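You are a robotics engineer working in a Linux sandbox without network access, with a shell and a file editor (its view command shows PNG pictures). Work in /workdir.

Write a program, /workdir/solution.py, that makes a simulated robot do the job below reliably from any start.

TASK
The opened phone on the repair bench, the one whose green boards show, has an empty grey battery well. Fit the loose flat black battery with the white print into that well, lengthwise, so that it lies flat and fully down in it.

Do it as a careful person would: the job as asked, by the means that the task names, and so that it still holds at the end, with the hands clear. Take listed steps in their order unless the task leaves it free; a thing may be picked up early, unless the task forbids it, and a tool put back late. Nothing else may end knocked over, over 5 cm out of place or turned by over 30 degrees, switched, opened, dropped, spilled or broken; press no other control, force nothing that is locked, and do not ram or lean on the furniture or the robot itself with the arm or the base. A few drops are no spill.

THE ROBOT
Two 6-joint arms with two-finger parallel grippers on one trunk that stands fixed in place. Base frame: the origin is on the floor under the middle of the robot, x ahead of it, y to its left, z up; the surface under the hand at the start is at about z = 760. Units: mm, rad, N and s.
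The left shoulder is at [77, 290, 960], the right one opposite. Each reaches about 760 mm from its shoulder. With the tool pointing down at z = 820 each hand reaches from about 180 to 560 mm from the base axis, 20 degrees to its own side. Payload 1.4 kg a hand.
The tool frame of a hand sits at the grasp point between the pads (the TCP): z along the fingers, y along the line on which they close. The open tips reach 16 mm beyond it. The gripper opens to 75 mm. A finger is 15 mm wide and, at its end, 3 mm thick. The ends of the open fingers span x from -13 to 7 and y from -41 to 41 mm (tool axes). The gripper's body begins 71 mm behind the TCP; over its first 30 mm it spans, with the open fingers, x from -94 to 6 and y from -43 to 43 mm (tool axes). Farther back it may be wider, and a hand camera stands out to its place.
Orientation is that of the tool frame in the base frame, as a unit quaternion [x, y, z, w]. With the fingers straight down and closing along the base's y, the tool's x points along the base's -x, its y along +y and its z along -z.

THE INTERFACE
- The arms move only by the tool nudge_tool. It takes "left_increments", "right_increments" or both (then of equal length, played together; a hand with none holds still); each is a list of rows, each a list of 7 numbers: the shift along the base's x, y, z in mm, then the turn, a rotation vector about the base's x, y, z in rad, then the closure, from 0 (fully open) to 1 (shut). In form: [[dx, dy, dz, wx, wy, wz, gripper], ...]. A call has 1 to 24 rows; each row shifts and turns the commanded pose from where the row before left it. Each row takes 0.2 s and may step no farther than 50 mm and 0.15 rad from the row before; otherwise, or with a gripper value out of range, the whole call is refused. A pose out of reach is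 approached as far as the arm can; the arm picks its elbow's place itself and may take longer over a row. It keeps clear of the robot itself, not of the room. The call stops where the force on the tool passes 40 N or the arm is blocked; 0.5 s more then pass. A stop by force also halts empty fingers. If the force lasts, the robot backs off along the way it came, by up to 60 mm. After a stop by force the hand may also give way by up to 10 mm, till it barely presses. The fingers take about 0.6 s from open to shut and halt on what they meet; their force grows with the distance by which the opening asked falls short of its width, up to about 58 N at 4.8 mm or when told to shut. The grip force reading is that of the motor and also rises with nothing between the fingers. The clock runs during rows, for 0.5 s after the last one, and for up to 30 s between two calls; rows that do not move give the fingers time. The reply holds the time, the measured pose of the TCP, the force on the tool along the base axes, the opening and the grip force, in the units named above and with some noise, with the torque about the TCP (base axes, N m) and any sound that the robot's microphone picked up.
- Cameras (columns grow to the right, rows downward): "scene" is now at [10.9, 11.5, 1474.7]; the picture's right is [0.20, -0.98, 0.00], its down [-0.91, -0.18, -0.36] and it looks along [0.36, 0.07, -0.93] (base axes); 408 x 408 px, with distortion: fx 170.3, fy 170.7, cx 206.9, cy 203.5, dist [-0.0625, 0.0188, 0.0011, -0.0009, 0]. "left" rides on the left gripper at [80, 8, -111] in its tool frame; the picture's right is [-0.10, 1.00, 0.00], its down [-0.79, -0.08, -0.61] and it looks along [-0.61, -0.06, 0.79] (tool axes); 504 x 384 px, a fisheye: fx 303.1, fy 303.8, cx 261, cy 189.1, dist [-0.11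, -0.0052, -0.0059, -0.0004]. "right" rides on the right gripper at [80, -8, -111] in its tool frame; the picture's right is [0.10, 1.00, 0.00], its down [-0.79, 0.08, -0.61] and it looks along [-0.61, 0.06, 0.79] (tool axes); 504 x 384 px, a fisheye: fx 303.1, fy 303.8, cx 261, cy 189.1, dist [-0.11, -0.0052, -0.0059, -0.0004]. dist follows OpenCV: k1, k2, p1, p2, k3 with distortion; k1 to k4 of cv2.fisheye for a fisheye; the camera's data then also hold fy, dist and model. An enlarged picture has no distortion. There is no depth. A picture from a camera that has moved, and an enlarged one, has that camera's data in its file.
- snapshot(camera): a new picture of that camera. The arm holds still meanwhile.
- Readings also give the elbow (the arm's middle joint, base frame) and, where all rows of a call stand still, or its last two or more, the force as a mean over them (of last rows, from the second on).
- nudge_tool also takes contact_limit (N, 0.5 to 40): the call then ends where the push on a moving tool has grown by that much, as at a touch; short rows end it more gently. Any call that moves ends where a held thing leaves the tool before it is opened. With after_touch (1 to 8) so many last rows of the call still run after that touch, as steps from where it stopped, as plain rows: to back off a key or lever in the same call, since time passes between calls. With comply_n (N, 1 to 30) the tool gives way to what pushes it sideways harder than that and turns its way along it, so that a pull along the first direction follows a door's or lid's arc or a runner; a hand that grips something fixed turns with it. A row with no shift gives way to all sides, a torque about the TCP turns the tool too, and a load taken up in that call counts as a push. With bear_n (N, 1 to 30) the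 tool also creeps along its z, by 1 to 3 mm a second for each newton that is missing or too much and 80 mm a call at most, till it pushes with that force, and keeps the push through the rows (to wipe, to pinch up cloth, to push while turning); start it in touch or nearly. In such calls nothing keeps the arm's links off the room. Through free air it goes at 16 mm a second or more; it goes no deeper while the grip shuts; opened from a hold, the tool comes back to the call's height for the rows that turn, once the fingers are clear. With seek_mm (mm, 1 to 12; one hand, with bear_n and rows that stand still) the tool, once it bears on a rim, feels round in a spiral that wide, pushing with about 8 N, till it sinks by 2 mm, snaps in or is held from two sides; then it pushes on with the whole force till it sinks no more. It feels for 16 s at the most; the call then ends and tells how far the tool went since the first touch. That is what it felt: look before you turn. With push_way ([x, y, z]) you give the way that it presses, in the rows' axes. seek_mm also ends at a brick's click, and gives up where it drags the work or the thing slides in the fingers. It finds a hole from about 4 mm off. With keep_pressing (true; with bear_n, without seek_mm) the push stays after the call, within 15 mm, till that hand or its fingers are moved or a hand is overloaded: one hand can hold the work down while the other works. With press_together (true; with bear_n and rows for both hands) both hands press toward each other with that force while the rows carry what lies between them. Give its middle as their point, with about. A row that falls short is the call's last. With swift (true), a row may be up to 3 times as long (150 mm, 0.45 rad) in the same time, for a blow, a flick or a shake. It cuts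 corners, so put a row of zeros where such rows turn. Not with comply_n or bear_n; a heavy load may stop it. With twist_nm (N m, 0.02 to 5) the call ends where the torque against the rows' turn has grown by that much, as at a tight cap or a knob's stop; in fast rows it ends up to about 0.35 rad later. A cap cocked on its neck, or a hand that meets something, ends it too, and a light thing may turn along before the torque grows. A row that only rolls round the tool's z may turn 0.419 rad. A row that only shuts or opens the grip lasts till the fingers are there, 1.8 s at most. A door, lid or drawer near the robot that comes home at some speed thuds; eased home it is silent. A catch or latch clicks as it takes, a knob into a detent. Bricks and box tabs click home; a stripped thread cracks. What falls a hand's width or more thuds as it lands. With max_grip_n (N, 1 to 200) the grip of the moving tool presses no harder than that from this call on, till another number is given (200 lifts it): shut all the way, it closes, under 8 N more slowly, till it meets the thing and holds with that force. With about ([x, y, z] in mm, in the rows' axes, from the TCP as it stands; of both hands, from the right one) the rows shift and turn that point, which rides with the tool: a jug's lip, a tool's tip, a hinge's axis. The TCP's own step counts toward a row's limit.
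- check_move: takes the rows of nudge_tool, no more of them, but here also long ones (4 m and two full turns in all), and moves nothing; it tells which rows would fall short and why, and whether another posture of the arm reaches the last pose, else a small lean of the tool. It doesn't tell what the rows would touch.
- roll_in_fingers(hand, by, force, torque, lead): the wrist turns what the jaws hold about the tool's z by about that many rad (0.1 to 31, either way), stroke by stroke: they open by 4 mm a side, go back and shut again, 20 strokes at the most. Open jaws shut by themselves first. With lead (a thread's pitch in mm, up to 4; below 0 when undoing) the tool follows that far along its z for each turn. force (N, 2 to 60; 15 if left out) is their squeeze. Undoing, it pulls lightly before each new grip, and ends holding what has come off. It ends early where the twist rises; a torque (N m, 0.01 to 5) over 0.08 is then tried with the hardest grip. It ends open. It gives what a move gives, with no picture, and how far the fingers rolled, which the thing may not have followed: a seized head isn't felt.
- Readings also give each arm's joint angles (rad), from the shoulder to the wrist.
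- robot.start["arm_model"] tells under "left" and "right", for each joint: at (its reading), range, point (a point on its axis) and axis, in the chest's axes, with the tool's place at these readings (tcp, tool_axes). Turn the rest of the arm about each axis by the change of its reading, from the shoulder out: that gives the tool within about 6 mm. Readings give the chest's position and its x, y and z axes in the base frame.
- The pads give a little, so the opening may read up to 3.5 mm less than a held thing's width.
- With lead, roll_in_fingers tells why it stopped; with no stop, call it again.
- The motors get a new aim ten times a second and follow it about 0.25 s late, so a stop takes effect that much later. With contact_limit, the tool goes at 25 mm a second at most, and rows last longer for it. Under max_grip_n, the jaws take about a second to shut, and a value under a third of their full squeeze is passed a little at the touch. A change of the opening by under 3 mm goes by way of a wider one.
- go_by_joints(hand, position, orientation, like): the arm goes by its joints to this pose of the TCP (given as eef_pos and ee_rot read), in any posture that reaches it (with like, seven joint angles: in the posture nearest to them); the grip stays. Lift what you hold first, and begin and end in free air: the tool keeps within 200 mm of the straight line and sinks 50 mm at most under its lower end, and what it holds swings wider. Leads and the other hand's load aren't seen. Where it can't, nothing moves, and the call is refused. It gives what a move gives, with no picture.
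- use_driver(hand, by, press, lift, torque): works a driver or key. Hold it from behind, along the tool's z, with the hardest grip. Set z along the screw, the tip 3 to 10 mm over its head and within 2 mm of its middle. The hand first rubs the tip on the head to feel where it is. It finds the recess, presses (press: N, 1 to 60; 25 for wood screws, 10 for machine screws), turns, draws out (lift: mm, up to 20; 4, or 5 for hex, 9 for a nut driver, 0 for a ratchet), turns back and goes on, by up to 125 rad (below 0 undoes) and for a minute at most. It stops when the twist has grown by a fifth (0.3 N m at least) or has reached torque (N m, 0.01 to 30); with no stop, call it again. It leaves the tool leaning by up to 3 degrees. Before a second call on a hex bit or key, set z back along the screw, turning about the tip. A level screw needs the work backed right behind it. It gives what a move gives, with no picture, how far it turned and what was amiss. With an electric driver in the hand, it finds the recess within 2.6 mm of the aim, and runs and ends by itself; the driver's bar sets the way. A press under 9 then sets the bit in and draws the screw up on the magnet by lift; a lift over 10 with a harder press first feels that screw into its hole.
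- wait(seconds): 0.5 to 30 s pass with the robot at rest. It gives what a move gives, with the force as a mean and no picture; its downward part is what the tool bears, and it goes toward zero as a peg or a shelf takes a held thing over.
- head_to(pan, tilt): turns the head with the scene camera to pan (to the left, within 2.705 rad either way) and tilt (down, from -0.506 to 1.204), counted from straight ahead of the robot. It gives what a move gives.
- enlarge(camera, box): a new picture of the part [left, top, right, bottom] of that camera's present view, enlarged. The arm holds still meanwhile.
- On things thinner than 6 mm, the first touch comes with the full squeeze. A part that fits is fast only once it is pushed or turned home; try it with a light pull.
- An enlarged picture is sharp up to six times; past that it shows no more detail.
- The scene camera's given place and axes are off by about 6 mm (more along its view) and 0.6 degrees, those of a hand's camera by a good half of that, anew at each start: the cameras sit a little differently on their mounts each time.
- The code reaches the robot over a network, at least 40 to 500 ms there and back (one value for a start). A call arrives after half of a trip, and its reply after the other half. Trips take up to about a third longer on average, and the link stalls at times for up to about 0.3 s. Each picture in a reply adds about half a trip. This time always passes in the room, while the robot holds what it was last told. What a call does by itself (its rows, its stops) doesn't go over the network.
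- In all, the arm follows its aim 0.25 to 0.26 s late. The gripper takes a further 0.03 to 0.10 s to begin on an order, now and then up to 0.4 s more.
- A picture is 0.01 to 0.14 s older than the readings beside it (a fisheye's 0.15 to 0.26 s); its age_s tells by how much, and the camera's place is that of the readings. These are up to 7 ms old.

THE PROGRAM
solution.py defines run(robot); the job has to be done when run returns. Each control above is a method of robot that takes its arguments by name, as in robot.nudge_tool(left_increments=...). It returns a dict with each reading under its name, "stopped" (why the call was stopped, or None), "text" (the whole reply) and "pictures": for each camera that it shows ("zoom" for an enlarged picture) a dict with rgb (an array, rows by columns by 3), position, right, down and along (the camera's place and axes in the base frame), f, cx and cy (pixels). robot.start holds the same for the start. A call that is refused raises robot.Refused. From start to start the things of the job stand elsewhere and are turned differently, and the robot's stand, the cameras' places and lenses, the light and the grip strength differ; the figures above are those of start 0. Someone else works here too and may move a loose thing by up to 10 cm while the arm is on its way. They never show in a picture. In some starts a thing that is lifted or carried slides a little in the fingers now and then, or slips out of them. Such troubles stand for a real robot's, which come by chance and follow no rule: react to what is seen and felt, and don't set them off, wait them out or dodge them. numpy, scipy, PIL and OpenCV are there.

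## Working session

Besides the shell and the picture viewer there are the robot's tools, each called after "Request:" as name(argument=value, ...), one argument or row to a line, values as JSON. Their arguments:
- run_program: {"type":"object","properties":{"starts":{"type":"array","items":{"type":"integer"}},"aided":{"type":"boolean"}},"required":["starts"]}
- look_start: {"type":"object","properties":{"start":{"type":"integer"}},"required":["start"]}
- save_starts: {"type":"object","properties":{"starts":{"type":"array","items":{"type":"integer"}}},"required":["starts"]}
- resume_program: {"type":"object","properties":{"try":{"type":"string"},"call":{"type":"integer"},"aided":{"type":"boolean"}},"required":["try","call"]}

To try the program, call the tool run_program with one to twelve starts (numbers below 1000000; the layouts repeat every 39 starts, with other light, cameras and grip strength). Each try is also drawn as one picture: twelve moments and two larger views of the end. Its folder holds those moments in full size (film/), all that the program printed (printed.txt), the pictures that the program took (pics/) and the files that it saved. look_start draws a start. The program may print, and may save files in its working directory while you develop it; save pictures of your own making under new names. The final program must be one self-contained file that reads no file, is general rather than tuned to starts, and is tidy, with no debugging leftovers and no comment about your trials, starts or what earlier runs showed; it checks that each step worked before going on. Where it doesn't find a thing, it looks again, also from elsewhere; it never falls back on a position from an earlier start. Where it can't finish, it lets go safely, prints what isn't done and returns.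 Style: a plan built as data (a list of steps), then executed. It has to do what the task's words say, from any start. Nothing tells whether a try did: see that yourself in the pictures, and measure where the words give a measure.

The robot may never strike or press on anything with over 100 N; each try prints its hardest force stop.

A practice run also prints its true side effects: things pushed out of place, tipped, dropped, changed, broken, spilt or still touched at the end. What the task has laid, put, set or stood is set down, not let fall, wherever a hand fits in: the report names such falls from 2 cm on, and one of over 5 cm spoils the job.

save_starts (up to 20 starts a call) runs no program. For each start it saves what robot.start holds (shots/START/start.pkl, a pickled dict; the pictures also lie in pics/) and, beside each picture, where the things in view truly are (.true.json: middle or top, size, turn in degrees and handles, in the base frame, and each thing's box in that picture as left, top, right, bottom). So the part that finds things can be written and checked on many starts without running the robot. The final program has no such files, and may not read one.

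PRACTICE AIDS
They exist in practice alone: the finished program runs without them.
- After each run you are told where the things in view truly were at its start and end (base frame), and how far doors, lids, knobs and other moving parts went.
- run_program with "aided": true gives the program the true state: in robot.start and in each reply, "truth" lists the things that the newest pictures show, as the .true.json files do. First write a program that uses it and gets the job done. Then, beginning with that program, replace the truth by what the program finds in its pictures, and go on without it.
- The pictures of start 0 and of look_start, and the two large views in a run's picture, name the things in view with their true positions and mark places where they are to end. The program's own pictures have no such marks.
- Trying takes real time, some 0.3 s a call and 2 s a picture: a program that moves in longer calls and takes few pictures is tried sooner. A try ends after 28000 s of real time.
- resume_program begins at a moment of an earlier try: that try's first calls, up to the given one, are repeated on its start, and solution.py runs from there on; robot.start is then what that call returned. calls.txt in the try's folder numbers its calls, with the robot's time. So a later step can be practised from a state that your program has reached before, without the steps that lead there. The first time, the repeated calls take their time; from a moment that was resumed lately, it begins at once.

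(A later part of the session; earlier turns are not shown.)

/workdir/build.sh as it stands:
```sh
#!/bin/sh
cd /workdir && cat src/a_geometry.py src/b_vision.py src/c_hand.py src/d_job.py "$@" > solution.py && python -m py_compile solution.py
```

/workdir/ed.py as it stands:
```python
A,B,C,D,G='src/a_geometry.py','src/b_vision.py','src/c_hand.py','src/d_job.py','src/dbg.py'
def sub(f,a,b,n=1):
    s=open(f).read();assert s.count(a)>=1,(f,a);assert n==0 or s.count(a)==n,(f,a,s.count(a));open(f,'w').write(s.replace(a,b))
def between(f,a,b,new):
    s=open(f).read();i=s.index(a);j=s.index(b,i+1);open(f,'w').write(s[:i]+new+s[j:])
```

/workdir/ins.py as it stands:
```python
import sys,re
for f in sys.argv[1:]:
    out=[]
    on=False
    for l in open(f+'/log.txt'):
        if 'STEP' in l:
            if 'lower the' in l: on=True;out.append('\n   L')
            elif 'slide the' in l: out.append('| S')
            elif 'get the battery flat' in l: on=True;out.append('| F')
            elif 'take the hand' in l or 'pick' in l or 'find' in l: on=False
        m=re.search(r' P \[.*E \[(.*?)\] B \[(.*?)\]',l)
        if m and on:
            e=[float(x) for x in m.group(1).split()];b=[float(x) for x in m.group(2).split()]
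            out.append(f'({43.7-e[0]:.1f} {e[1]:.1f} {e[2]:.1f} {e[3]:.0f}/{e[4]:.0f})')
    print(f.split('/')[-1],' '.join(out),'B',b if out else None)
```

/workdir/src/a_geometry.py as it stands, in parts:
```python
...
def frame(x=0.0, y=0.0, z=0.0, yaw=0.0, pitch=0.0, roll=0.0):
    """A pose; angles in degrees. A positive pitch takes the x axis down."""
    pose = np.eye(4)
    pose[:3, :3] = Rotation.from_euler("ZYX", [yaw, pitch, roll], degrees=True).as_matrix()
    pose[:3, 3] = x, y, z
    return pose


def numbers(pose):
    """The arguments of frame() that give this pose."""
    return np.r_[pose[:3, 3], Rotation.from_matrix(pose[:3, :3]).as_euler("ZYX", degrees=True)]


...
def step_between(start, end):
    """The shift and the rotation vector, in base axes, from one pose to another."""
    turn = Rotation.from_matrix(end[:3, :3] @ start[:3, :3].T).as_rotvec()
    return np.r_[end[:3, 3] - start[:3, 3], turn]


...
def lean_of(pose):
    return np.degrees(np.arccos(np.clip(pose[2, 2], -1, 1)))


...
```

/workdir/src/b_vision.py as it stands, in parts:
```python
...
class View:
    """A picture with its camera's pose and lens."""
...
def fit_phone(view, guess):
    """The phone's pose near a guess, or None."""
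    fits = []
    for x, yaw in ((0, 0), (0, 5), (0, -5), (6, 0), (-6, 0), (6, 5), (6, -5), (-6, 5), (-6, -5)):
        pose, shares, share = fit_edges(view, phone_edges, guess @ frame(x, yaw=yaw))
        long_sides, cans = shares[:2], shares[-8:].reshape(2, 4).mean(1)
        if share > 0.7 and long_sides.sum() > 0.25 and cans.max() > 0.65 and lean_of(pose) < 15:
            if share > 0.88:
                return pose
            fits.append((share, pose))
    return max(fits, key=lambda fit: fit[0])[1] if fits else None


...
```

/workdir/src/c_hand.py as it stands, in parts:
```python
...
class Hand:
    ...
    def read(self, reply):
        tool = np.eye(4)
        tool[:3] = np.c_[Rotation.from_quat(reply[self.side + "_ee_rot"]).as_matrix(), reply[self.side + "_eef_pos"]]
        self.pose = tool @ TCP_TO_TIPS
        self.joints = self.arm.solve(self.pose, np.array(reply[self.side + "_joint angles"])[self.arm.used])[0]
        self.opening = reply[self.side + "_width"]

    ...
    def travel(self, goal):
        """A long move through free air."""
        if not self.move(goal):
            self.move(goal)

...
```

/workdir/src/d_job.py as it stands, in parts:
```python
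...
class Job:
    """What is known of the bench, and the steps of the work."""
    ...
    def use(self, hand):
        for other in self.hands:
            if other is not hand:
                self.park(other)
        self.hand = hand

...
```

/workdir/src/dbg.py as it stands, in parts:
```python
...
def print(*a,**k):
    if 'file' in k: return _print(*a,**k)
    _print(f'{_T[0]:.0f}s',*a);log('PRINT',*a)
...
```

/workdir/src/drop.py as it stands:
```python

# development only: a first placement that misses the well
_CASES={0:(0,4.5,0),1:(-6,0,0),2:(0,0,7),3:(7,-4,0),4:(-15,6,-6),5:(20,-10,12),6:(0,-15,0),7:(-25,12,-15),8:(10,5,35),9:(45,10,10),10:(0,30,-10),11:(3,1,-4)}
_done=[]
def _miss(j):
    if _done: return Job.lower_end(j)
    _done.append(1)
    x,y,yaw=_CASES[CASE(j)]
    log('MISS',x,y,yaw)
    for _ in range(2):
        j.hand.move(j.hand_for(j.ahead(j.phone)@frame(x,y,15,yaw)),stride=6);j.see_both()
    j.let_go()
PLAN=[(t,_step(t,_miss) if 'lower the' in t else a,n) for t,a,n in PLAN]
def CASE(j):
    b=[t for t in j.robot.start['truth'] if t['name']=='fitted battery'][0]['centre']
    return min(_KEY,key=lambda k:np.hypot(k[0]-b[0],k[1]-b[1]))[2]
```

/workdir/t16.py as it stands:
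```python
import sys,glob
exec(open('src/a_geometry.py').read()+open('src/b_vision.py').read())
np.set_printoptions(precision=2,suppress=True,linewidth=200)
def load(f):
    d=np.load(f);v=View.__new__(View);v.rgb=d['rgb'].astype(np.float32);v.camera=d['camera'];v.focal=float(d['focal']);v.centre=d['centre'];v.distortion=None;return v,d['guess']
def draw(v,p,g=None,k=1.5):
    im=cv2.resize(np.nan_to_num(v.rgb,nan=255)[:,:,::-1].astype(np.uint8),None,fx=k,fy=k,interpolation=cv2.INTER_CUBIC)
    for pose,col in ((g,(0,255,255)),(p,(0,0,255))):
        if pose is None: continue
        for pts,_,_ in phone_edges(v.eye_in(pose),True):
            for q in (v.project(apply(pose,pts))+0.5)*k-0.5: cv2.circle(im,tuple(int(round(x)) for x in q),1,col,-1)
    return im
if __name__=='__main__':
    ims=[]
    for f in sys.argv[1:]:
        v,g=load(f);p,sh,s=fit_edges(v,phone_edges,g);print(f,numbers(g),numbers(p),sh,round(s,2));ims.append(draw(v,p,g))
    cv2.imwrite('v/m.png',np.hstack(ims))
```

```bash
cd /workdir && cat >> src/drop.py <<'E'
_KEY=[(448,-113,0),(517,-77,1),(417,-51,2),(484,-52,3),(476,-107,4),(453,-156,5),(487,-69,6),(432,-127,7),(409,-98,8),(485,-54,9),(481,-86,10),(467,-100,11)]
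E
./build.sh src/dbg.py src/drop.py
```

```text
(no output)
```

Request:
run_program(
  starts=[6,7,9,14,16,21],
  aided=true,
)

```text
start 6: the program ran to its end; ended at 247 s after 126 calls; force stops 0; side effects: none; picture: runs/017_start6/film.png
truly, at the start (base frame, mm): fitted battery middle [448.0, -113.0, 762.0], turned 87.0 degrees; phone battery well top [373.0, 65.0, 762.0], turned 135.0 degrees; opened phone middle [382.0, 57.0, 763.0], turned 135.0 degrees; flux tin lid middle [343.0, 315.0, 776.0], turned 135.0 degrees; steel parts dish middle [481.0, 163.0, 768.0], turned 135.0 degrees; flux tin middle [343.0, 315.0, 768.0], turned 135.0 degrees; nylon spudger middle [429.0, 316.0, 762.0], turned 137.0 degrees; straight tweezers leg middle [537.0, 208.0, 764.0], turned to -0.0 degrees (shut 0.0, open 2.0); straight tweezers middle [529.0, 216.0, 761.0], turned 133.0 degrees; SIM card tray middle [509.0, 296.0, 764.0], turned 136.0 degrees; opening pick middle [449.0, 363.0, 763.0], turned -175.0 degrees; SIM card tray middle [532.0, 307.0, 764.0], turned 138.0 degrees; yellow screen cloth middle [582.0, 70.0, 761.0]; speaker module middle [394.0, 415.0, 765.0], turned 125.0 degrees; opening pick middle [495.0, 367.0, 763.0], turned 135.0 degrees; SIM card tray middle [551.0, 321.0, 764.0], turned 124.0 degrees
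truly, at the end (base frame, mm): fitted battery middle [373.0, 63.0, 764.0], turned 135.0 degrees; phone battery well top [373.0, 65.0, 762.0], turned 135.0 degrees; glass dish middle [247.0, 445.0, 775.0], turned 135.0 degrees; flux tin lid middle [343.0, 315.0, 776.0], turned 135.0 degrees; flux tin middle [343.0, 315.0, 768.0], turned 135.0 degrees; suction cup middle [350.0, 487.0, 781.0], turned 165.0 degrees; speaker module middle [394.0, 415.0, 765.0], turned 125.0 degrees; battery tester middle [159.0, 513.0, 767.0], turned 135.0 degrees; camera module middle [421.0, 431.0, 765.0], turned 155.0 degrees; nylon spudger middle [429.0, 316.0, 762.0], turned 137.0 degrees; battery test button middle [161.0, 559.0, 775.0], slid to -0.0 (shut 0.0, open 2.0); opening pick middle [449.0, 363.0, 763.0], turned -175.0 degrees; green bottle cap middle [493.0, 423.0, 766.0], turned 135.0 degrees; opening pick middle [495.0, 367.0, 763.0], turned 135.0 degrees; dark parts pot middle [368.0, 612.0, 778.0], turned 135.0 degrees; white cleaning brush middle [447.0, 571.0, 770.0], turned -117.0 degrees
truly, parts that move: straight tweezers leg turns from 0 (shut) to 2 (open) degrees: -0 at the start, -0 to -0 on the way, -0 at the end; battery test button slides from 0 (shut) to 2 (open) mm: -0 at the start, -0 to -0 on the way, -0 at the end
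49s Could not carry the battery over the well: the phone is not where it was.
124s Could not carry the battery over the well: the phone is not where it was.
247s Done: the battery lies flat in the well.

start 7: the program ran to its end; ended at 127 s after 87 calls; force stops 0; side effects: none; picture: runs/017_start7/film.png
truly, at the start (base frame, mm): fitted battery middle [517.0, -77.0, 762.0], turned -96.0 degrees; phone battery well top [373.0, 136.0, 762.0], turned 135.0 degrees; opened phone middle [382.0, 127.0, 763.0], turned 135.0 degrees; steel parts dish middle [481.0, 233.0, 768.0], turned 135.0 degrees; flux tin lid middle [343.0, 385.0, 776.0], turned 135.0 degrees; flux tin middle [343.0, 385.0, 768.0], turned 135.0 degrees; straight tweezers leg middle [537.0, 279.0, 764.0], turned to -0.0 degrees (shut 0.0, open 2.0); nylon spudger middle [429.0, 387.0, 762.0], turned 137.0 degrees; straight tweezers middle [529.0, 287.0, 761.0], turned 133.0 degrees; SIM card tray middle [509.0, 366.0, 764.0], turned 136.0 degrees; yellow screen cloth middle [582.0, 140.0, 761.0]; opening pick middle [449.0, 434.0, 763.0], turned -175.0 degrees; SIM card tray middle [532.0, 378.0, 764.0], turned 138.0 degrees; opening pick middle [495.0, 438.0, 763.0], turned 135.0 degrees; SIM card tray middle [551.0, 392.0, 764.0], turned 124.0 degrees; speaker module middle [394.0, 486.0, 765.0], turned 125.0 degrees
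truly, at the end (base frame, mm): fitted battery middle [372.0, 136.0, 764.0], turned 135.0 degrees; phone battery well top [373.0, 136.0, 762.0], turned 135.0 degrees; flux tin lid middle [343.0, 385.0, 776.0], turned 135.0 degrees; flux tin middle [343.0, 385.0, 768.0], turned 135.0 degrees; glass dish middle [247.0, 516.0, 775.0], turned 135.0 degrees; nylon spudger middle [429.0, 387.0, 762.0], turned 137.0 degrees; speaker module middle [394.0, 486.0, 765.0], turned 125.0 degrees; suction cup middle [350.0, 558.0, 781.0], turned 165.0 degrees; opening pick middle [449.0, 434.0, 763.0], turned -175.0 degrees; camera module middle [421.0, 501.0, 765.0], turned 155.0 degrees; battery tester middle [159.0, 583.0, 767.0], turned 135.0 degrees; opening pick middle [495.0, 438.0, 763.0], turned 135.0 degrees; SIM card tray middle [509.0, 366.0, 764.0], turned 136.0 degrees; green bottle cap middle [493.0, 494.0, 766.0], turned 135.0 degrees; steel parts dish middle [481.0, 233.0, 768.0], turned 135.0 degrees; SIM card tray middle [532.0, 378.0, 764.0], turned 138.0 degrees
truly, parts that move: straight tweezers leg turns from 0 (shut) to 2 (open) degrees: -0 at the start, -0 to -0 on the way, -0 at the end; battery test button slides from 0 (shut) to 2 (open) mm: -0 at the start, -0 to -0 on the way, -0 at the end
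127s Done: the battery lies flat in the well.

start 9: the program ran to its end; ended at 93 s after 65 calls; force stops 0; side effects: none; picture: runs/017_start9/film.png
truly, at the start (base frame, mm): fitted battery middle [417.0, -51.0, 762.0], turned -56.0 degrees; phone battery well top [338.0, 101.0, 762.0], turned 135.0 degrees; opened phone middle [346.0, 92.0, 763.0], turned 135.0 degrees; steel parts dish middle [445.0, 198.0, 768.0], turned 135.0 degrees; flux tin lid middle [308.0, 350.0, 776.0], turned 135.0 degrees; flux tin middle [308.0, 350.0, 768.0], turned 135.0 degrees; straight tweezers leg middle [501.0, 243.0, 764.0], turned to -0.0 degrees (shut 0.0, open 2.0); straight tweezers middle [494.0, 252.0, 761.0], turned 133.0 degrees; inner cover middle [559.0, -219.0, 761.0], turned 135.0 degrees; nylon spudger middle [394.0, 351.0, 762.0], turned 137.0 degrees; yellow screen cloth middle [547.0, 105.0, 761.0]; SIM card tray middle [474.0, 331.0, 764.0], turned 136.0 degrees; SIM card tray middle [496.0, 342.0, 764.0], turned 138.0 degrees; opening pick middle [414.0, 399.0, 763.0], turned -175.0 degrees; SIM card tray middle [516.0, 357.0, 764.0], turned 124.0 degrees; opening pick middle [460.0, 402.0, 763.0], turned 135.0 degrees
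truly, at the end (base frame, mm): fitted battery middle [337.0, 99.0, 764.0], turned -44.0 degrees; phone battery well top [338.0, 101.0, 762.0], turned 135.0 degrees; flux tin lid middle [308.0, 350.0, 776.0], turned 135.0 degrees; flux tin middle [308.0, 350.0, 768.0], turned 135.0 degrees; glass dish middle [212.0, 481.0, 775.0], turned 135.0 degrees; speaker module middle [359.0, 450.0, 765.0], turned 125.0 degrees; nylon spudger middle [394.0, 351.0, 762.0], turned 137.0 degrees; suction cup middle [315.0, 523.0, 781.0], turned 165.0 degrees; opening pick middle [414.0, 399.0, 763.0], turned -175.0 degrees; camera module middle [386.0, 466.0, 765.0], turned 155.0 degrees; opening pick middle [460.0, 402.0, 763.0], turned 135.0 degrees; green bottle cap middle [457.0, 458.0, 766.0], turned 135.0 degrees; SIM card tray middle [474.0, 331.0, 764.0], turned 136.0 degrees; battery tester middle [124.0, 548.0, 767.0], turned 135.0 degrees; peg jaw middle [492.0, 436.0, 767.0], turned to -0.0 degrees (shut 0.0, open 24.0); green clamp peg middle [492.0, 441.0, 767.0], turned 177.0 degrees
truly, parts that move: straight tweezers leg turns from 0 (shut) to 2 (open) degrees: -0 at the start, -0 to -0 on the way, -0 at the end; peg jaw turns from 0 (shut) to 24 (open) degrees: -0 at the start, -0 to -0 on the way, -0 at the end
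93s Done: the battery lies flat in the well.

start 14: the program ran to its end; ended at 137 s after 89 calls; force stops 0; side effects: none; picture: runs/017_start14/film.png
truly, at the start (base frame, mm): fitted battery middle [476.0, -107.0, 762.0], turned 97.0 degrees; phone battery well top [373.0, 65.0, 762.0], turned 135.0 degrees; opened phone middle [382.0, 57.0, 763.0], turned 135.0 degrees; steel parts dish middle [481.0, 163.0, 768.0], turned 135.0 degrees; flux tin lid middle [343.0, 315.0, 776.0], turned 135.0 degrees; flux tin middle [343.0, 315.0, 768.0], turned 135.0 degrees; straight tweezers leg middle [537.0, 208.0, 764.0], turned to -0.0 degrees (shut 0.0, open 2.0); nylon spudger middle [429.0, 316.0, 762.0], turned 137.0 degrees; straight tweezers middle [529.0, 216.0, 761.0], turned 133.0 degrees; yellow screen cloth middle [582.0, 70.0, 761.0]; SIM card tray middle [509.0, 296.0, 764.0], turned 136.0 degrees; opening pick middle [449.0, 363.0, 763.0], turned -175.0 degrees; SIM card tray middle [532.0, 307.0, 764.0], turned 138.0 degrees; opening pick middle [495.0, 367.0, 763.0], turned 135.0 degrees; SIM card tray middle [551.0, 321.0, 764.0], turned 124.0 degrees; speaker module middle [394.0, 415.0, 765.0], turned 125.0 degrees
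truly, at the end (base frame, mm): fitted battery middle [371.0, 64.0, 764.0], turned -45.0 degrees; phone battery well top [372.0, 65.0, 762.0], turned 135.0 degrees; glass dish middle [247.0, 445.0, 775.0], turned 135.0 degrees; flux tin lid middle [343.0, 315.0, 776.0], turned 135.0 degrees; flux tin middle [343.0, 315.0, 768.0], turned 135.0 degrees; suction cup middle [350.0, 487.0, 781.0], turned 165.0 degrees; speaker module middle [394.0, 415.0, 765.0], turned 125.0 degrees; battery tester middle [159.0, 513.0, 767.0], turned 135.0 degrees; camera module middle [421.0, 431.0, 765.0], turned 155.0 degrees; nylon spudger middle [429.0, 316.0, 762.0], turned 137.0 degrees; opening pick middle [449.0, 363.0, 763.0], turned -175.0 degrees; green bottle cap middle [493.0, 423.0, 766.0], turned 135.0 degrees; opening pick middle [495.0, 367.0, 763.0], turned 135.0 degrees; dark parts pot middle [368.0, 612.0, 778.0], turned 135.0 degrees; white cleaning brush middle [447.0, 571.0, 770.0], turned -117.0 degrees; blue flux brush middle [414.0, 594.0, 766.0], turned 140.0 degrees
truly, parts that move: straight tweezers leg turns from 0 (shut) to 2 (open) degrees: -0 at the start, -0 to -0 on the way, -0 at the end; battery test button slides from 0 (shut) to 2 (open) mm: -0 at the start, -0 to -0 on the way, -0 at the end
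61s Could not get the battery flat and fully down: the phone is not where it was.
137s Done: the battery lies flat in the well.

start 16: the program ran to its end; ended at 110 s after 85 calls; force stops 0; side effects: none; picture: runs/017_start16/film.png
truly, at the start (base frame, mm): fitted battery middle [453.0, -156.0, 762.0], turned 174.0 degrees; phone battery well top [373.0, 65.0, 762.0], turned 135.0 degrees; opened phone middle [382.0, 57.0, 763.0], turned 135.0 degrees; steel parts dish middle [481.0, 163.0, 768.0], turned 135.0 degrees; inner cover middle [594.0, -255.0, 761.0], turned 135.0 degrees; flux tin lid middle [343.0, 315.0, 776.0], turned 135.0 degrees; flux tin middle [343.0, 315.0, 768.0], turned 135.0 degrees; nylon spudger middle [429.0, 316.0, 762.0], turned 137.0 degrees; straight tweezers leg middle [537.0, 208.0, 764.0], turned to -0.0 degrees (shut 0.0, open 2.0); straight tweezers middle [529.0, 216.0, 761.0], turned 133.0 degrees; yellow screen cloth middle [582.0, 70.0, 761.0]; SIM card tray middle [509.0, 296.0, 764.0], turned 136.0 degrees; cracked screen glass middle [672.0, -71.0, 769.0], turned -134.0 degrees; cracked phone middle [672.0, -71.0, 764.0], turned -134.0 degrees; opening pick middle [449.0, 363.0, 763.0], turned -175.0 degrees; SIM card tray middle [532.0, 307.0, 764.0], turned 138.0 degrees
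truly, at the end (base frame, mm): fitted battery middle [374.0, 67.0, 764.0], turned -45.0 degrees; phone battery well top [373.0, 65.0, 762.0], turned 135.0 degrees; glass dish middle [247.0, 445.0, 775.0], turned 135.0 degrees; flux tin lid middle [343.0, 315.0, 776.0], turned 135.0 degrees; flux tin middle [343.0, 315.0, 768.0], turned 135.0 degrees; suction cup middle [350.0, 487.0, 781.0], turned 165.0 degrees; speaker module middle [394.0, 415.0, 765.0], turned 125.0 degrees; battery tester middle [159.0, 513.0, 767.0], turned 135.0 degrees; camera module middle [421.0, 431.0, 765.0], turned 155.0 degrees; nylon spudger middle [429.0, 316.0, 762.0], turned 137.0 degrees; opening pick middle [449.0, 363.0, 763.0], turned -175.0 degrees; battery test button middle [161.0, 559.0, 775.0], slid to -0.0 (shut 0.0, open 2.0); green bottle cap middle [493.0, 423.0, 766.0], turned 135.0 degrees; opening pick middle [495.0, 367.0, 763.0], turned 135.0 degrees; dark parts pot middle [368.0, 612.0, 778.0], turned 135.0 degrees; white cleaning brush middle [447.0, 571.0, 770.0], turned -117.0 degrees
truly, parts that move: straight tweezers leg turns from 0 (shut) to 2 (open) degrees: -0 at the start, -0 to -0 on the way, -0 at the end; battery test button slides from 0 (shut) to 2 (open) mm: -0 at the start, -0 to -0 on the way, -0 at the end
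21s Could not pick up the battery: the battery does not show where it was.
110s Done: the battery lies flat in the well.

start 21: the program ran to its end; ended at 295 s after 169 calls; force stops 0; side effects: none; picture: runs/017_start21/film.png
truly, at the start (base frame, mm): fitted battery middle [409.0, -98.0, 762.0], turned 4.0 degrees; phone battery well top [338.0, 101.0, 762.0], turned 135.0 degrees; opened phone middle [346.0, 92.0, 763.0], turned 135.0 degrees; steel parts dish middle [445.0, 198.0, 768.0], turned 135.0 degrees; flux tin lid middle [308.0, 350.0, 776.0], turned 135.0 degrees; flux tin middle [308.0, 350.0, 768.0], turned 135.0 degrees; straight tweezers leg middle [501.0, 243.0, 764.0], turned to -0.0 degrees (shut 0.0, open 2.0); straight tweezers middle [494.0, 252.0, 761.0], turned 133.0 degrees; yellow screen cloth middle [547.0, 105.0, 761.0]; nylon spudger middle [394.0, 351.0, 762.0], turned 137.0 degrees; SIM card tray middle [474.0, 331.0, 764.0], turned 136.0 degrees; opening pick middle [414.0, 399.0, 763.0], turned -175.0 degrees; inner cover middle [559.0, -219.0, 761.0], turned 135.0 degrees; SIM card tray middle [496.0, 342.0, 764.0], turned 138.0 degrees
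truly, at the end (base frame, mm): fitted battery middle [334.0, 94.0, 764.0], turned 137.0 degrees; phone battery well top [335.0, 94.0, 762.0], turned 137.0 degrees; flux tin lid middle [308.0, 350.0, 776.0], turned 135.0 degrees; flux tin middle [308.0, 350.0, 768.0], turned 135.0 degrees; glass dish middle [212.0, 481.0, 775.0], turned 135.0 degrees; speaker module middle [359.0, 450.0, 765.0], turned 125.0 degrees; nylon spudger middle [394.0, 351.0, 762.0], turned 137.0 degrees; suction cup middle [315.0, 523.0, 781.0], turned 165.0 degrees; opening pick middle [414.0, 399.0, 763.0], turned -175.0 degrees; camera module middle [386.0, 466.0, 765.0], turned 155.0 degrees; opening pick middle [460.0, 402.0, 763.0], turned 135.0 degrees; green bottle cap middle [458.0, 458.0, 766.0], turned 135.0 degrees; SIM card tray middle [474.0, 331.0, 764.0], turned 136.0 degrees; battery tester middle [124.0, 548.0, 767.0], turned 135.0 degrees; peg jaw middle [492.0, 436.0, 767.0], turned to -0.0 degrees (shut 0.0, open 24.0); green clamp peg middle [492.0, 441.0, 767.0], turned 177.0 degrees
truly, parts that move: straight tweezers leg turns from 0 (shut) to 2 (open) degrees: -0 at the start, -0 to -0 on the way, -0 at the end; peg jaw turns from 0 (shut) to 24 (open) degrees: -0 at the start, -0 to -0 on the way, -0 at the end
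22s Could not pick up the battery: the battery does not show where it was.
64s Could not pick up the battery: stopped in row 5 (left hand): the held thing left the tool.
92s Could not carry the battery over the well: stopped in row 10 (left hand): the held thing left the tool.
128s Could not carry the battery over the well: the phone is not where it was.
204s Could not get the battery flat and fully down: the battery lies beside the well.
295s Done: the battery lies flat in the well.
```

```bash
cd /workdir && python ins.py runs/017_*; for s in 6 14 21; do echo == $s; grep -E 'search phone|PRINT|phonefit|MISS' runs/017_start$s/log.txt | cut -c1-200; done; grep -c drift runs/017_*/log.txt; python t16.py $(ls runs/017_start6/*.npz | head -1) $(ls runs/017_start14/*.npz | head -1) $(ls runs/017_start21/*.npz | head -1) >/dev/null; python -c "
import cv2;im=cv2.imread('/workdir/v/m.png');cv2.imwrite('/workdir/v/m.png',cv2.resize(im,None,fx=0.7,fy=0.7,interpolation=cv2.INTER_AREA))"
```

```text
017_start14 
   L (17.7 -0.1 7.7 -6/0) (16.4 0.7 7.7 -6/-0) | F (16.1 0.7 3.8 -6/3) (16.3 0.9 4.0 -6/3) (16.5 1.4 4.1 -4/3) (16.0 2.2 4.6 -3/3) | F (10.5 -0.9 1.2 0/3) (9.5 -2.2 1.8 0/3) (8.8 -2.0 1.9 0/3) (2.5 -1.2 1.9 0/0) (2.4 -1.2 1.8 0/0) B [-1.2, -1.3, 5.2]
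017_start16 
   L (-16.4 -3.4 9.0 12/-0) (-17.9 -3.5 7.7 12/-0) | F (-18.0 -2.8 7.0 12/-0) (-18.1 -2.6 6.3 12/-0) (-18.1 -2.8 6.9 12/-1) (-17.7 -3.1 7.5 12/-2) (-15.0 -3.4 7.6 10/-2) (-11.9 -3.7 7.7 7/-2) (-7.8 -3.7 7.9 4/-2) (-2.8 -2.0 7.7 2/-2) (-1.6 -1.2 7.5 1/-2) (-0.2 -0.9 1.6 0/0) (-0.1 -0.9 1.6 0/0) B [1.3, -1.2, 5.0]
017_start21 
   L (2.0 31.0 11.5 35/1) (-5.0 30.7 12.8 35/-0) | F (-5.1 30.5 7.3 35/0) 
   L (5.2 -0.6 18.1 -0/11) (5.1 -1.7 8.7 -0/11) (5.6 0.8 9.0 -0/11) (5.3 -2.7 6.1 -0/11) (5.9 -1.0 9.2 -0/11) (6.1 0.1 1.9 -0/11) | S (6.1 0.1 2.0 -0/11) (6.1 0.0 2.0 -0/11) (3.7 0.6 2.0 -0/11) (0.4 0.2 3.0 -0/11) | F (0.5 0.8 1.5 0/0) B [0.7, 0.7, 5.2]
017_start6 
   L (3.5 6.7 8.7 -0/1) (2.4 6.5 9.3 -0/0) | F (2.2 6.7 4.5 0/0) (2.3 6.6 4.5 0/0) (2.0 2.8 4.3 -0/0) (2.0 1.7 1.9 -0/0) (2.0 1.6 1.9 -0/0) B [-0.8, 1.8, 5.4]
017_start7 
   L (7.7 -0.0 10.7 0/-0) (7.5 1.9 11.1 0/-0) | F (7.6 1.8 1.8 -0/3) (7.5 1.8 1.8 -0/3) (7.5 1.8 1.8 -0/3) (7.2 1.8 1.8 -0/3) (4.7 0.7 1.8 -0/3) (2.1 -0.4 1.8 0/0) (1.8 -0.4 1.8 0/0) B [-0.6, -0.5, 5.3]
017_start9 
   L (2.5 5.0 12.6 7/0) (2.1 5.9 10.6 7/0) | F (1.6 5.5 6.5 7/0) (2.1 6.6 6.6 7/0) (2.5 6.7 6.5 6/0) (2.5 6.8 6.1 6/-0) (2.5 6.6 6.1 6/-0) (2.5 6.3 6.1 6/-0) (2.5 6.0 6.1 6/-0) (2.4 4.3 6.2 4/-0) (0.8 -0.9 1.7 1/0) (0.8 -0.9 1.7 1/0) B [0.4, -1.6, 5.2]
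== 6
   5.7   search phone 300 1.38 [374.  74. 135.]
  49.0   search phone 35 0.9 [369.8  61.3 136.5]
  49.0   phonefit False [1.0, 1.0, 1.0, 0.36, 1.0, 0.36, 0.36, 1.0, 1.0] [0.1 0.4 1.  0.  0.  0.4 1.  0.3 0.  0.6 0.  0.8 1. ]
  49.0   search phone 130 0.91 [369.8  61.3 136.5]
  49.0   phonefit False [1.0, 1.0, 1.0, 0.37, 1.0, 0.37, 0.37, 1.0, 1.0] [0.1 0.4 1.  0.  0.  0.4 1.  0.3 0.  0.6 0.  0.8 1. ]
  49.0   search phone 130 0.91 [369.8  61.3 136.5]
  49.0   phonefit False [1.0, 1.0, 1.0, 0.37, 1.0, 0.37, 0.37, 1.0, 1.0] [0.1 0.4 1.  0.  0.  0.4 1.  0.3 0.  0.6 0.  0.8 1. ]
  49.0 PRINT Could not carry the battery over the well: the phone is not where it was.
  87.1   search phone 300 1.39 [374.  74. 135.]
 123.9   search phone 35 0.91 [371.2  59.9 136.5]
 123.9   phonefit False [1.0, 1.0, 1.0, 1.0, 1.0, 1.0, 1.0, 1.0, 1.0] [0.1 0.4 1.  0.1 0.  0.4 1.  0.3 0.  0.6 0.  0.8 1. ]
 123.9   search phone 130 0.92 [371.2  59.9 136.5]
 123.9   phonefit False [1.0, 1.0, 1.0, 0.36, 1.0, 1.0, 1.0, 1.0, 1.0] [0.1 0.4 1.  0.1 0.  0.4 1.  0.3 0.  0.7 0.  0.8 1. ]
 123.9   search phone 130 0.92 [371.2  59.9 136.5]
 123.9   phonefit False [1.0, 1.0, 1.0, 1.0, 1.0, 1.0, 1.0, 1.0, 1.0] [0.1 0.4 1.  0.1 0.  0.4 1.  0.3 0.  0.6 0.  0.8 1. ]
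 123.9 PRINT Could not carry the battery over the well: the phone is not where it was.
 161.2   search phone 300 1.39 [374.  74. 135.]
 195.2   search phone 35 0.56 [376.8  62.7 135. ]
 195.2 MISS 0 4.5 0
 247.0 PRINT Done: the battery lies flat in the well.
== 14
   5.5   search phone 300 1.48 [372.  64. 135.]
  37.1   search phone 35 1.01 [373.4  56.9 135. ]
  37.1 MISS -15 6 -6
  61.3   phonefit False [0.99, 0.99, 0.99, 0.99, 0.99, 0.99, 0.99, 0.99, 0.99] [0.4 0.4 0.8 0.  0.6 0.4 1.  0.4 0.  1.  0.8 0.  0.8]
  61.3   search phone 35 0.97 [374.7  58.5 134.2]
  61.3   phonefit False [1.0, 1.0, 1.0, 0.41, 1.0, 0.41, 0.41, 1.0, 1.0] [0.4 0.4 0.8 0.  0.7 0.6 1.  0.4 0.  1.  0.8 0.  0.8]
  61.3   search phone 130 0.98 [374.7  58.5 134.2]
  61.3   phonefit False [1.0, 1.0, 1.0, 0.41, 1.0, 0.41, 0.41, 1.0, 1.0] [0.4 0.4 0.8 0.  0.7 0.4 1.  0.4 0.  1.  0.8 0.  0.8]
  61.3   search phone 130 0.98 [374.7  58.5 134.2]
  61.3   phonefit False [0.98, 0.98, 0.98, 0.4, 0.98, 0.4, 0.4, 0.98, 0.98] [0.4 0.4 0.8 0.  0.6 0.6 1.  0.4 0.  1.  0.8 0.  0.8]
  61.3 PRINT Could not get the battery flat and fully down: the phone is not where it was.
  80.5   search phone 300 1.35 [370.  64. 135.]
  80.5   phonefit True [0.61, 0.61, 0.99] [1.  1.  0.  1.  0.  0.3 1.  0.1 0.  1.  1.  1.  1. ]
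 118.6   phonefit False [0.31, 0.31, 0.31, 0.31, 0.44, 0.31, 0.31, 0.44, 0.44] [0.4 0.4 0.  0.3 0.  0.1 0.  0.  0.7 0.5 0.9 0.  0. ]
 118.6   search phone 35 1.11 [374.8  57.7 134.3]
 137.4 PRINT Done: the battery lies flat in the well.
== 21
   5.8   search phone 300 1.34 [336.  104.  136.5]
  21.9 PRINT Could not pick up the battery: the battery does not show where it was.
  64.3 PRINT Could not pick up the battery: stopped in row 5 (left hand): the held thing left the tool.
  91.9 PRINT Could not carry the battery over the well: stopped in row 10 (left hand): the held thing left the tool.
 127.9   search phone 35 1.07 [339.   98.4 136.5]
 127.9   phonefit False [1.0, 1.0, 1.0, 1.0, 1.0, 1.0, 1.0, 1.0, 1.0] [0.2 0.2 1.  0.  0.  0.6 1.  0.6 0.  0.8 0.  0.8 1. ]
 127.9   search phone 130 1.07 [339.   98.4 136.5]
 127.9   phonefit False [0.99, 0.99, 0.99, 0.99, 0.99, 0.99, 0.99, 0.99, 0.99] [0.2 0.2 1.  0.  0.  0.6 1.  0.6 0.  0.8 0.  0.8 1. ]
 127.9   search phone 130 1.07 [339.   98.4 136.5]
 127.9   phonefit False [1.0, 1.0, 1.0, 1.0, 1.0, 1.0, 1.0, 1.0, 1.0] [0.2 0.2 1.  0.  0.  0.6 1.  0.6 0.  0.8 0.  0.8 1. ]
 127.9 PRINT Could not carry the battery over the well: the phone is not where it was.
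 160.4   search phone 300 1.15 [338. 104. 135.]
 190.5   search phone 35 1.04 [338.   98.3 136.5]
 190.5 MISS 10 5 35
 203.9 PRINT Could not get the battery flat and fully down: the battery lies beside the well.
 248.2   search phone 35 0.63 [338.4  87.8 138.4]
 294.7 PRINT Done: the battery lies flat in the well.
runs/017_start14/log.txt:0
runs/017_start16/log.txt:9
runs/017_start21/log.txt:0
runs/017_start6/log.txt:3
runs/017_start7/log.txt:0
runs/017_start9/log.txt:0
```

View /workdir/v/m.png

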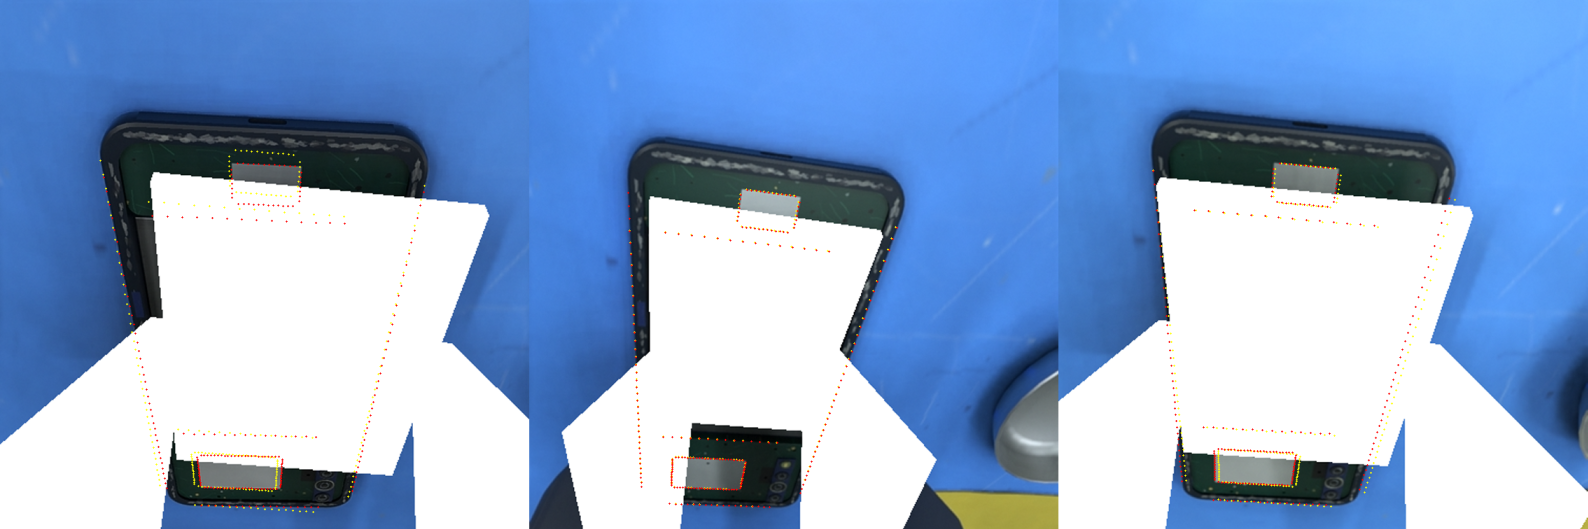

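```bash
cd /workdir && python - <<'E'
from ed import *
sub(B,'''        long_sides, cans = shares[:2], shares[-8:].reshape(2, 4).mean(1)
        if share > 0.7 and long_sides.sum() > 0.25 and cans.max() > 0.65 and lean_of(pose) < 15:''','''        long_sides, can_sides = shares[:2].sum(), shares[-8:].sum()
        if share > 0.7 and long_sides > 0.25 and can_sides > 1.8 and lean_of(pose) < 15:''')
E
grep -h drift runs/017_start16/log.txt runs/017_start6/log.txt; awk '$1>55 && $1<100' runs/017_start16/log.txt | cut -c1-200 | head -40; ./build.sh src/dbg.py src/drop.py
```

```text
  61.1   drift 1.5 waited 0.0 [0.87, 1.06, 0.9, 1.23, 1.21, -1.65]
  65.9   drift 1.6 waited 0.0 [0.93, 0.99, 1.06, 1.08, 1.38, -1.6]
  70.0   drift 1.5 waited 0.0 [0.93, 0.99, 1.11, 1.02, 1.38, -1.59]
  72.1   drift 1.5 waited 0.0 [0.92, 0.98, 1.11, 1.02, 1.38, -1.59]
  75.6   drift 1.8 waited 1.3 [0.92, 0.97, 1.13, 0.99, 1.38, -1.56]
  77.8   drift 1.5 waited 0.0 [0.92, 0.95, 1.17, 0.95, 1.38, -1.51]
  89.4   drift 1.7 waited 0.0 [0.9, 0.92, 1.24, 0.88, 1.38, -1.38]
  94.0   drift 1.5 waited 0.0 [0.88, 0.89, 1.28, 0.86, 1.39, -1.3]
 101.6   drift 1.8 waited 1.3 [0.88, 0.86, 1.28, 0.89, 1.39, -1.28]
 215.3   drift 1.6 waited 0.0 [0.87, 1.09, 0.87, 1.28, 1.36, -1.53]
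 224.7   drift 1.5 waited 0.0 [0.87, 1.09, 0.91, 1.23, 1.36, -1.53]
 235.4   drift 1.5 waited 0.0 [0.87, 1.14, 0.78, 1.34, 1.36, -1.52]
  56.5   P [368.9  64.9 763.6 132.7] E [61.6 -3.5  7.7 11.9 -0.3  0.4] B [ 20.  -12.3  10.8] tips [  3.    0.2  -1.4 -20.2] F [ 0.2 -5.8 -1. ] lead [3.3 1.3 6.9] 0.96
  61.1 STEP get the battery flat and fully down
  61.1   drift 1.5 waited 0.0 [0.87, 1.06, 0.9, 1.23, 1.21, -1.65]
  61.1   P [368.8  64.8 763.6 132.6] E [61.7 -2.8  7.  12.  -0.2 -2.1] B [ 20.  -11.5  10.2] tips [  3.9  -0.4  14.  -20.1] F [-0.7 -1.2 -1. ] lead [2.3 0.2 5. ] 0.97
  65.9   drift 1.6 waited 0.0 [0.93, 0.99, 1.06, 1.08, 1.38, -1.6]
  65.9   b [365.2  87.7 773.5 -35.5   0.9   2.3] tips [  0.4   1.7   8.   -0.1 -10.1   1.4] open 40.1 F [ 4.3  5.3 -0.2]
  67.9   b [365.5  87.5 773.5 -35.6   1.    2.3] tips [-0.3  0.2  2.8 -0.4 -9.8  0.7] open 40.1 F [5.  4.6 0.1]
  70.0   drift 1.5 waited 0.0 [0.93, 0.99, 1.11, 1.02, 1.38, -1.59]
  70.0   b [365.9  87.3 773.  -35.6   1.2   2.5] tips [-0.3  0.5  1.3 -0.4 -9.6  0.5] open 40.1 F [5.2 6.1 2.2]
  70.0     push [ 0.  0. -3.] 0
  72.1   drift 1.5 waited 0.0 [0.92, 0.98, 1.11, 1.02, 1.38, -1.59]
  72.1   P [371.8  64.4 763.1 132.2] E [61.8 -2.6  6.3 12.1 -0.4 -2. ] B [ 20.2 -11.4   9.3] tips [-0.2  0.6  1.3 -9.7] F [ 1.4 -6.7  1.4] lead [ 1.1  0.1 -4.5] 0.97
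  72.1     push [-4.4  2.5 -0. ] -3.0
  75.6   drift 1.8 waited 1.3 [0.92, 0.97, 1.13, 0.99, 1.38, -1.56]
  75.6   P [372.3  64.1 762.9 132.1] E [61.8 -2.8  6.9 12.  -0.8 -2.9] B [ 20.1 -11.5   9.5] tips [-0.9  0.4  1.3 -9.1] F [ 2.2 -4.4  1.8] lead [-2.   3.1 -4.5] 0.97
  75.6     push [-4.3  2.5 -0. ] -3.0
  77.8   drift 1.5 waited 0.0 [0.92, 0.95, 1.17, 0.95, 1.38, -1.51]
  77.8   P [372.3  64.  762.7 132.1] E [61.4 -3.1  7.5 11.6 -1.5 -3.9] B [ 19.7 -11.5   9.7] tips [-1.9  0.4  1.5 -8.7] F [ 2.  -8.4  2.2] lead [-4.8  5.7 -4.5] 0.99
  77.8     push [-4.3  2.5 -0. ] -3.0
  85.4   P [372.5  64.2 762.8 132.1] E [58.7 -3.4  7.6  9.9 -1.7 -4.2] B [ 16.8 -10.5   9.6] tips [-1.8  2.1  1.6 -8.6] F [ 0.6 -5.5  2.4] lead [-6.   5.8 -4.5] 1.0
  85.4     push [-4.2  2.7 -0. ] -3.0
  87.3   P [372.6  64.1 762.8 131.9] E [55.6 -3.7  7.7  7.2 -1.9 -4.3] B [13.4 -8.8  9.6] tips [-2.4  0.3  1.3 -8.4] F [ 2.  -8.   1.9] lead [-6.4  8.5 -4.3] 1.0
  87.3     push [-4.2  2.8 -0. ] -3.0
  89.4   drift 1.7 waited 0.0 [0.9, 0.92, 1.24, 0.88, 1.38, -1.38]
  89.4   P [373.   64.1 762.5 132.1] E [51.5 -3.7  7.9  4.4 -2.2 -4.8] B [ 9.  -6.7  9.5] tips [-2.6  0.3  1.3 -8.1] F [ 2.8 -9.5  1. ] lead [-5.9  9.4 -3.9] 1.0
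  89.4     push [-4.  3. -0.] -3.0
  91.4   P [372.9  64.3 762.7 132.1] E [46.5 -2.   7.7  1.9 -2.4 -4.8] B [ 3.9 -3.2  9.3] tips [-2.9  0.5  1.4 -7.9] F [ 1.9 -7.9  1.1] lead [-4.5  8.5 -3.9] 1.0
  91.4     push [-3.9  3.2 -0. ] -1.9
  94.0   drift 1.5 waited 0.0 [0.88, 0.89, 1.28, 0.86, 1.39, -1.3]
  94.0   P [373.2  64.1 762.6 132.1] E [45.3 -1.2  7.5  1.  -2.3 -4.5] B [ 2.7 -1.7  9.1] tips [-4.8  3.8  1.4 -7.9] F [ 1.  -5.3  1.6] lead [-5.   7.1 -3.3] 1.0
  94.0     push [-2.7  1.7 -0. ] -1.0
  96.5   P [371.9  62.8 762.2 131.9] E [43.9 -0.9  1.6  0.4  0.  -0.4] B [ 1.4 -1.2  4.9] tips [ -5.7   6.    3.9 -10.9] F [-0.2  3.7  1. ] lead [-5.5  4.3 -1.9] 0.98
```

```bash
cd /workdir && cat > src/x5.py <<'E'

def run(robot):
    import builtins
    job=Job(robot);h=job.hands[1];job.use(h)
    cam=robot.start['pictures']['right'];builtins.print('mount',numbers(h.mount).round(2).tolist())
    for pose in (frame(350,-100,900),frame(350,-100,900,60),frame(350,-100,900,110),frame(350,-100,900,-45),frame(350,-100,900,-45,-30),frame(450,-100,830,0,-30),frame(300,-300,950,0,0)):
        h.travel(pose);h.read(robot.wait(seconds=1))
        r=robot.enlarge(camera='right',box=[0,0,40,40]);v=View(r['pictures']['zoom'])
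        builtins.print(numbers(h.pose).round(),'base',np.round(step_between(h.pose@h.mount,v.camera)*[1,1,1,57,57,57],2).tolist(),'tool',numbers(inv(h.pose)@v.camera).round(2).tolist())
    builtins.print(list(r))
E
./build.sh src/dbg.py src/x5.py
```

```text
(no output)
```

Request:
run_program(
  starts=[16],
  aided=true,
)

```text
start 16: the program ran to its end; ended at 38 s after 23 calls; force stops 0; side effects: none; picture: runs/018_start16/film.png
truly, at the start (base frame, mm): fitted battery middle [453.0, -156.0, 762.0], turned 174.0 degrees; phone battery well top [373.0, 65.0, 762.0], turned 135.0 degrees; opened phone middle [382.0, 57.0, 763.0], turned 135.0 degrees; steel parts dish middle [481.0, 163.0, 768.0], turned 135.0 degrees; inner cover middle [594.0, -255.0, 761.0], turned 135.0 degrees; flux tin lid middle [343.0, 315.0, 776.0], turned 135.0 degrees; flux tin middle [343.0, 315.0, 768.0], turned 135.0 degrees; nylon spudger middle [429.0, 316.0, 762.0], turned 137.0 degrees; straight tweezers leg middle [537.0, 208.0, 764.0], turned to -0.0 degrees (shut 0.0, open 2.0); straight tweezers middle [529.0, 216.0, 761.0], turned 133.0 degrees; yellow screen cloth middle [582.0, 70.0, 761.0]; SIM card tray middle [509.0, 296.0, 764.0], turned 136.0 degrees; cracked screen glass middle [672.0, -71.0, 769.0], turned -134.0 degrees; cracked phone middle [672.0, -71.0, 764.0], turned -134.0 degrees; opening pick middle [449.0, 363.0, 763.0], turned -175.0 degrees; SIM card tray middle [532.0, 307.0, 764.0], turned 138.0 degrees
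truly, at the end (base frame, mm): fitted battery middle [453.0, -156.0, 762.0], turned 174.0 degrees; phone battery well top [373.0, 65.0, 762.0], turned 135.0 degrees; glass dish middle [247.0, 445.0, 775.0], turned 135.0 degrees; flux tin lid middle [343.0, 315.0, 776.0], turned 135.0 degrees; flux tin middle [343.0, 315.0, 768.0], turned 135.0 degrees; suction cup middle [350.0, 487.0, 781.0], turned 165.0 degrees; speaker module middle [394.0, 415.0, 765.0], turned 125.0 degrees; battery tester middle [159.0, 513.0, 767.0], turned 135.0 degrees; camera module middle [421.0, 431.0, 765.0], turned 155.0 degrees; nylon spudger middle [429.0, 316.0, 762.0], turned 137.0 degrees; battery test button middle [161.0, 559.0, 775.0], slid to -0.0 (shut 0.0, open 2.0); opening pick middle [449.0, 363.0, 763.0], turned -175.0 degrees; green bottle cap middle [493.0, 423.0, 766.0], turned 135.0 degrees; opening pick middle [495.0, 367.0, 763.0], turned 135.0 degrees; dark parts pot middle [368.0, 612.0, 778.0], turned 135.0 degrees; white cleaning brush middle [447.0, 571.0, 770.0], turned -117.0 degrees
truly, parts that move: straight tweezers leg turns from 0 (shut) to 2 (open) degrees: -0 at the start, -0 to -0 on the way, -0 at the end; battery test button slides from 0 (shut) to 2 (open) mm: -0 at the start, -0 to -0 on the way, -0 at the end
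mount [-75.78, -7.42, 126.53, 95.59, -0.07, 142.3]
[ 349. -100.  899.    0.    0.    0.] base [0.04, 0.18, -0.1, -0.12, -0.12, -0.05] tool [-75.74, -7.24, 126.43, 95.54, 0.07, 142.19]
[ 351. -100.  899.   60.    0.    0.] base [0.49, -0.49, -0.19, 0.05, -0.08, -0.06] tool [-75.97, -8.09, 126.34, 95.53, -0.02, 142.22]
[ 350. -100.  900.  110.    0.   -0.] base [1.55, -0.31, -0.35, 0.08, 0.02, -0.15] tool [-76.61, -8.76, 126.17, 95.43, -0.05, 142.22]
[352. -99. 900. -45.   0.   0.] base [0.25, 0.72, -0.06, -0.15, 0.11, -0.02] tool [-76.11, -6.73, 126.46, 95.56, 0.12, 142.29]
[ 349. -100.  901.  -45.  -30.    0.] base [0.46, 0.44, -0.5, -0.15, -0.0, -0.08] tool [-76.02, -6.78, 126.09, 95.57, 0.07, 142.21]
[ 449. -101.  829.    1.  -30.   -0.] base [0.35, 0.08, -0.66, -0.05, -0.06, -0.14] tool [-75.81, -7.34, 125.78, 95.49, 0.05, 142.25]
[ 296. -299.  948.    0.    0.    0.] base [0.08, -0.33, -0.23, -0.04, -0.09, -0.05] tool [-75.71, -7.75, 126.3, 95.54, -0.01, 142.22]
['stopped', 'text', '1.31 times; it has an f, cx and cy of its own', 'truth', 'pictures']
```

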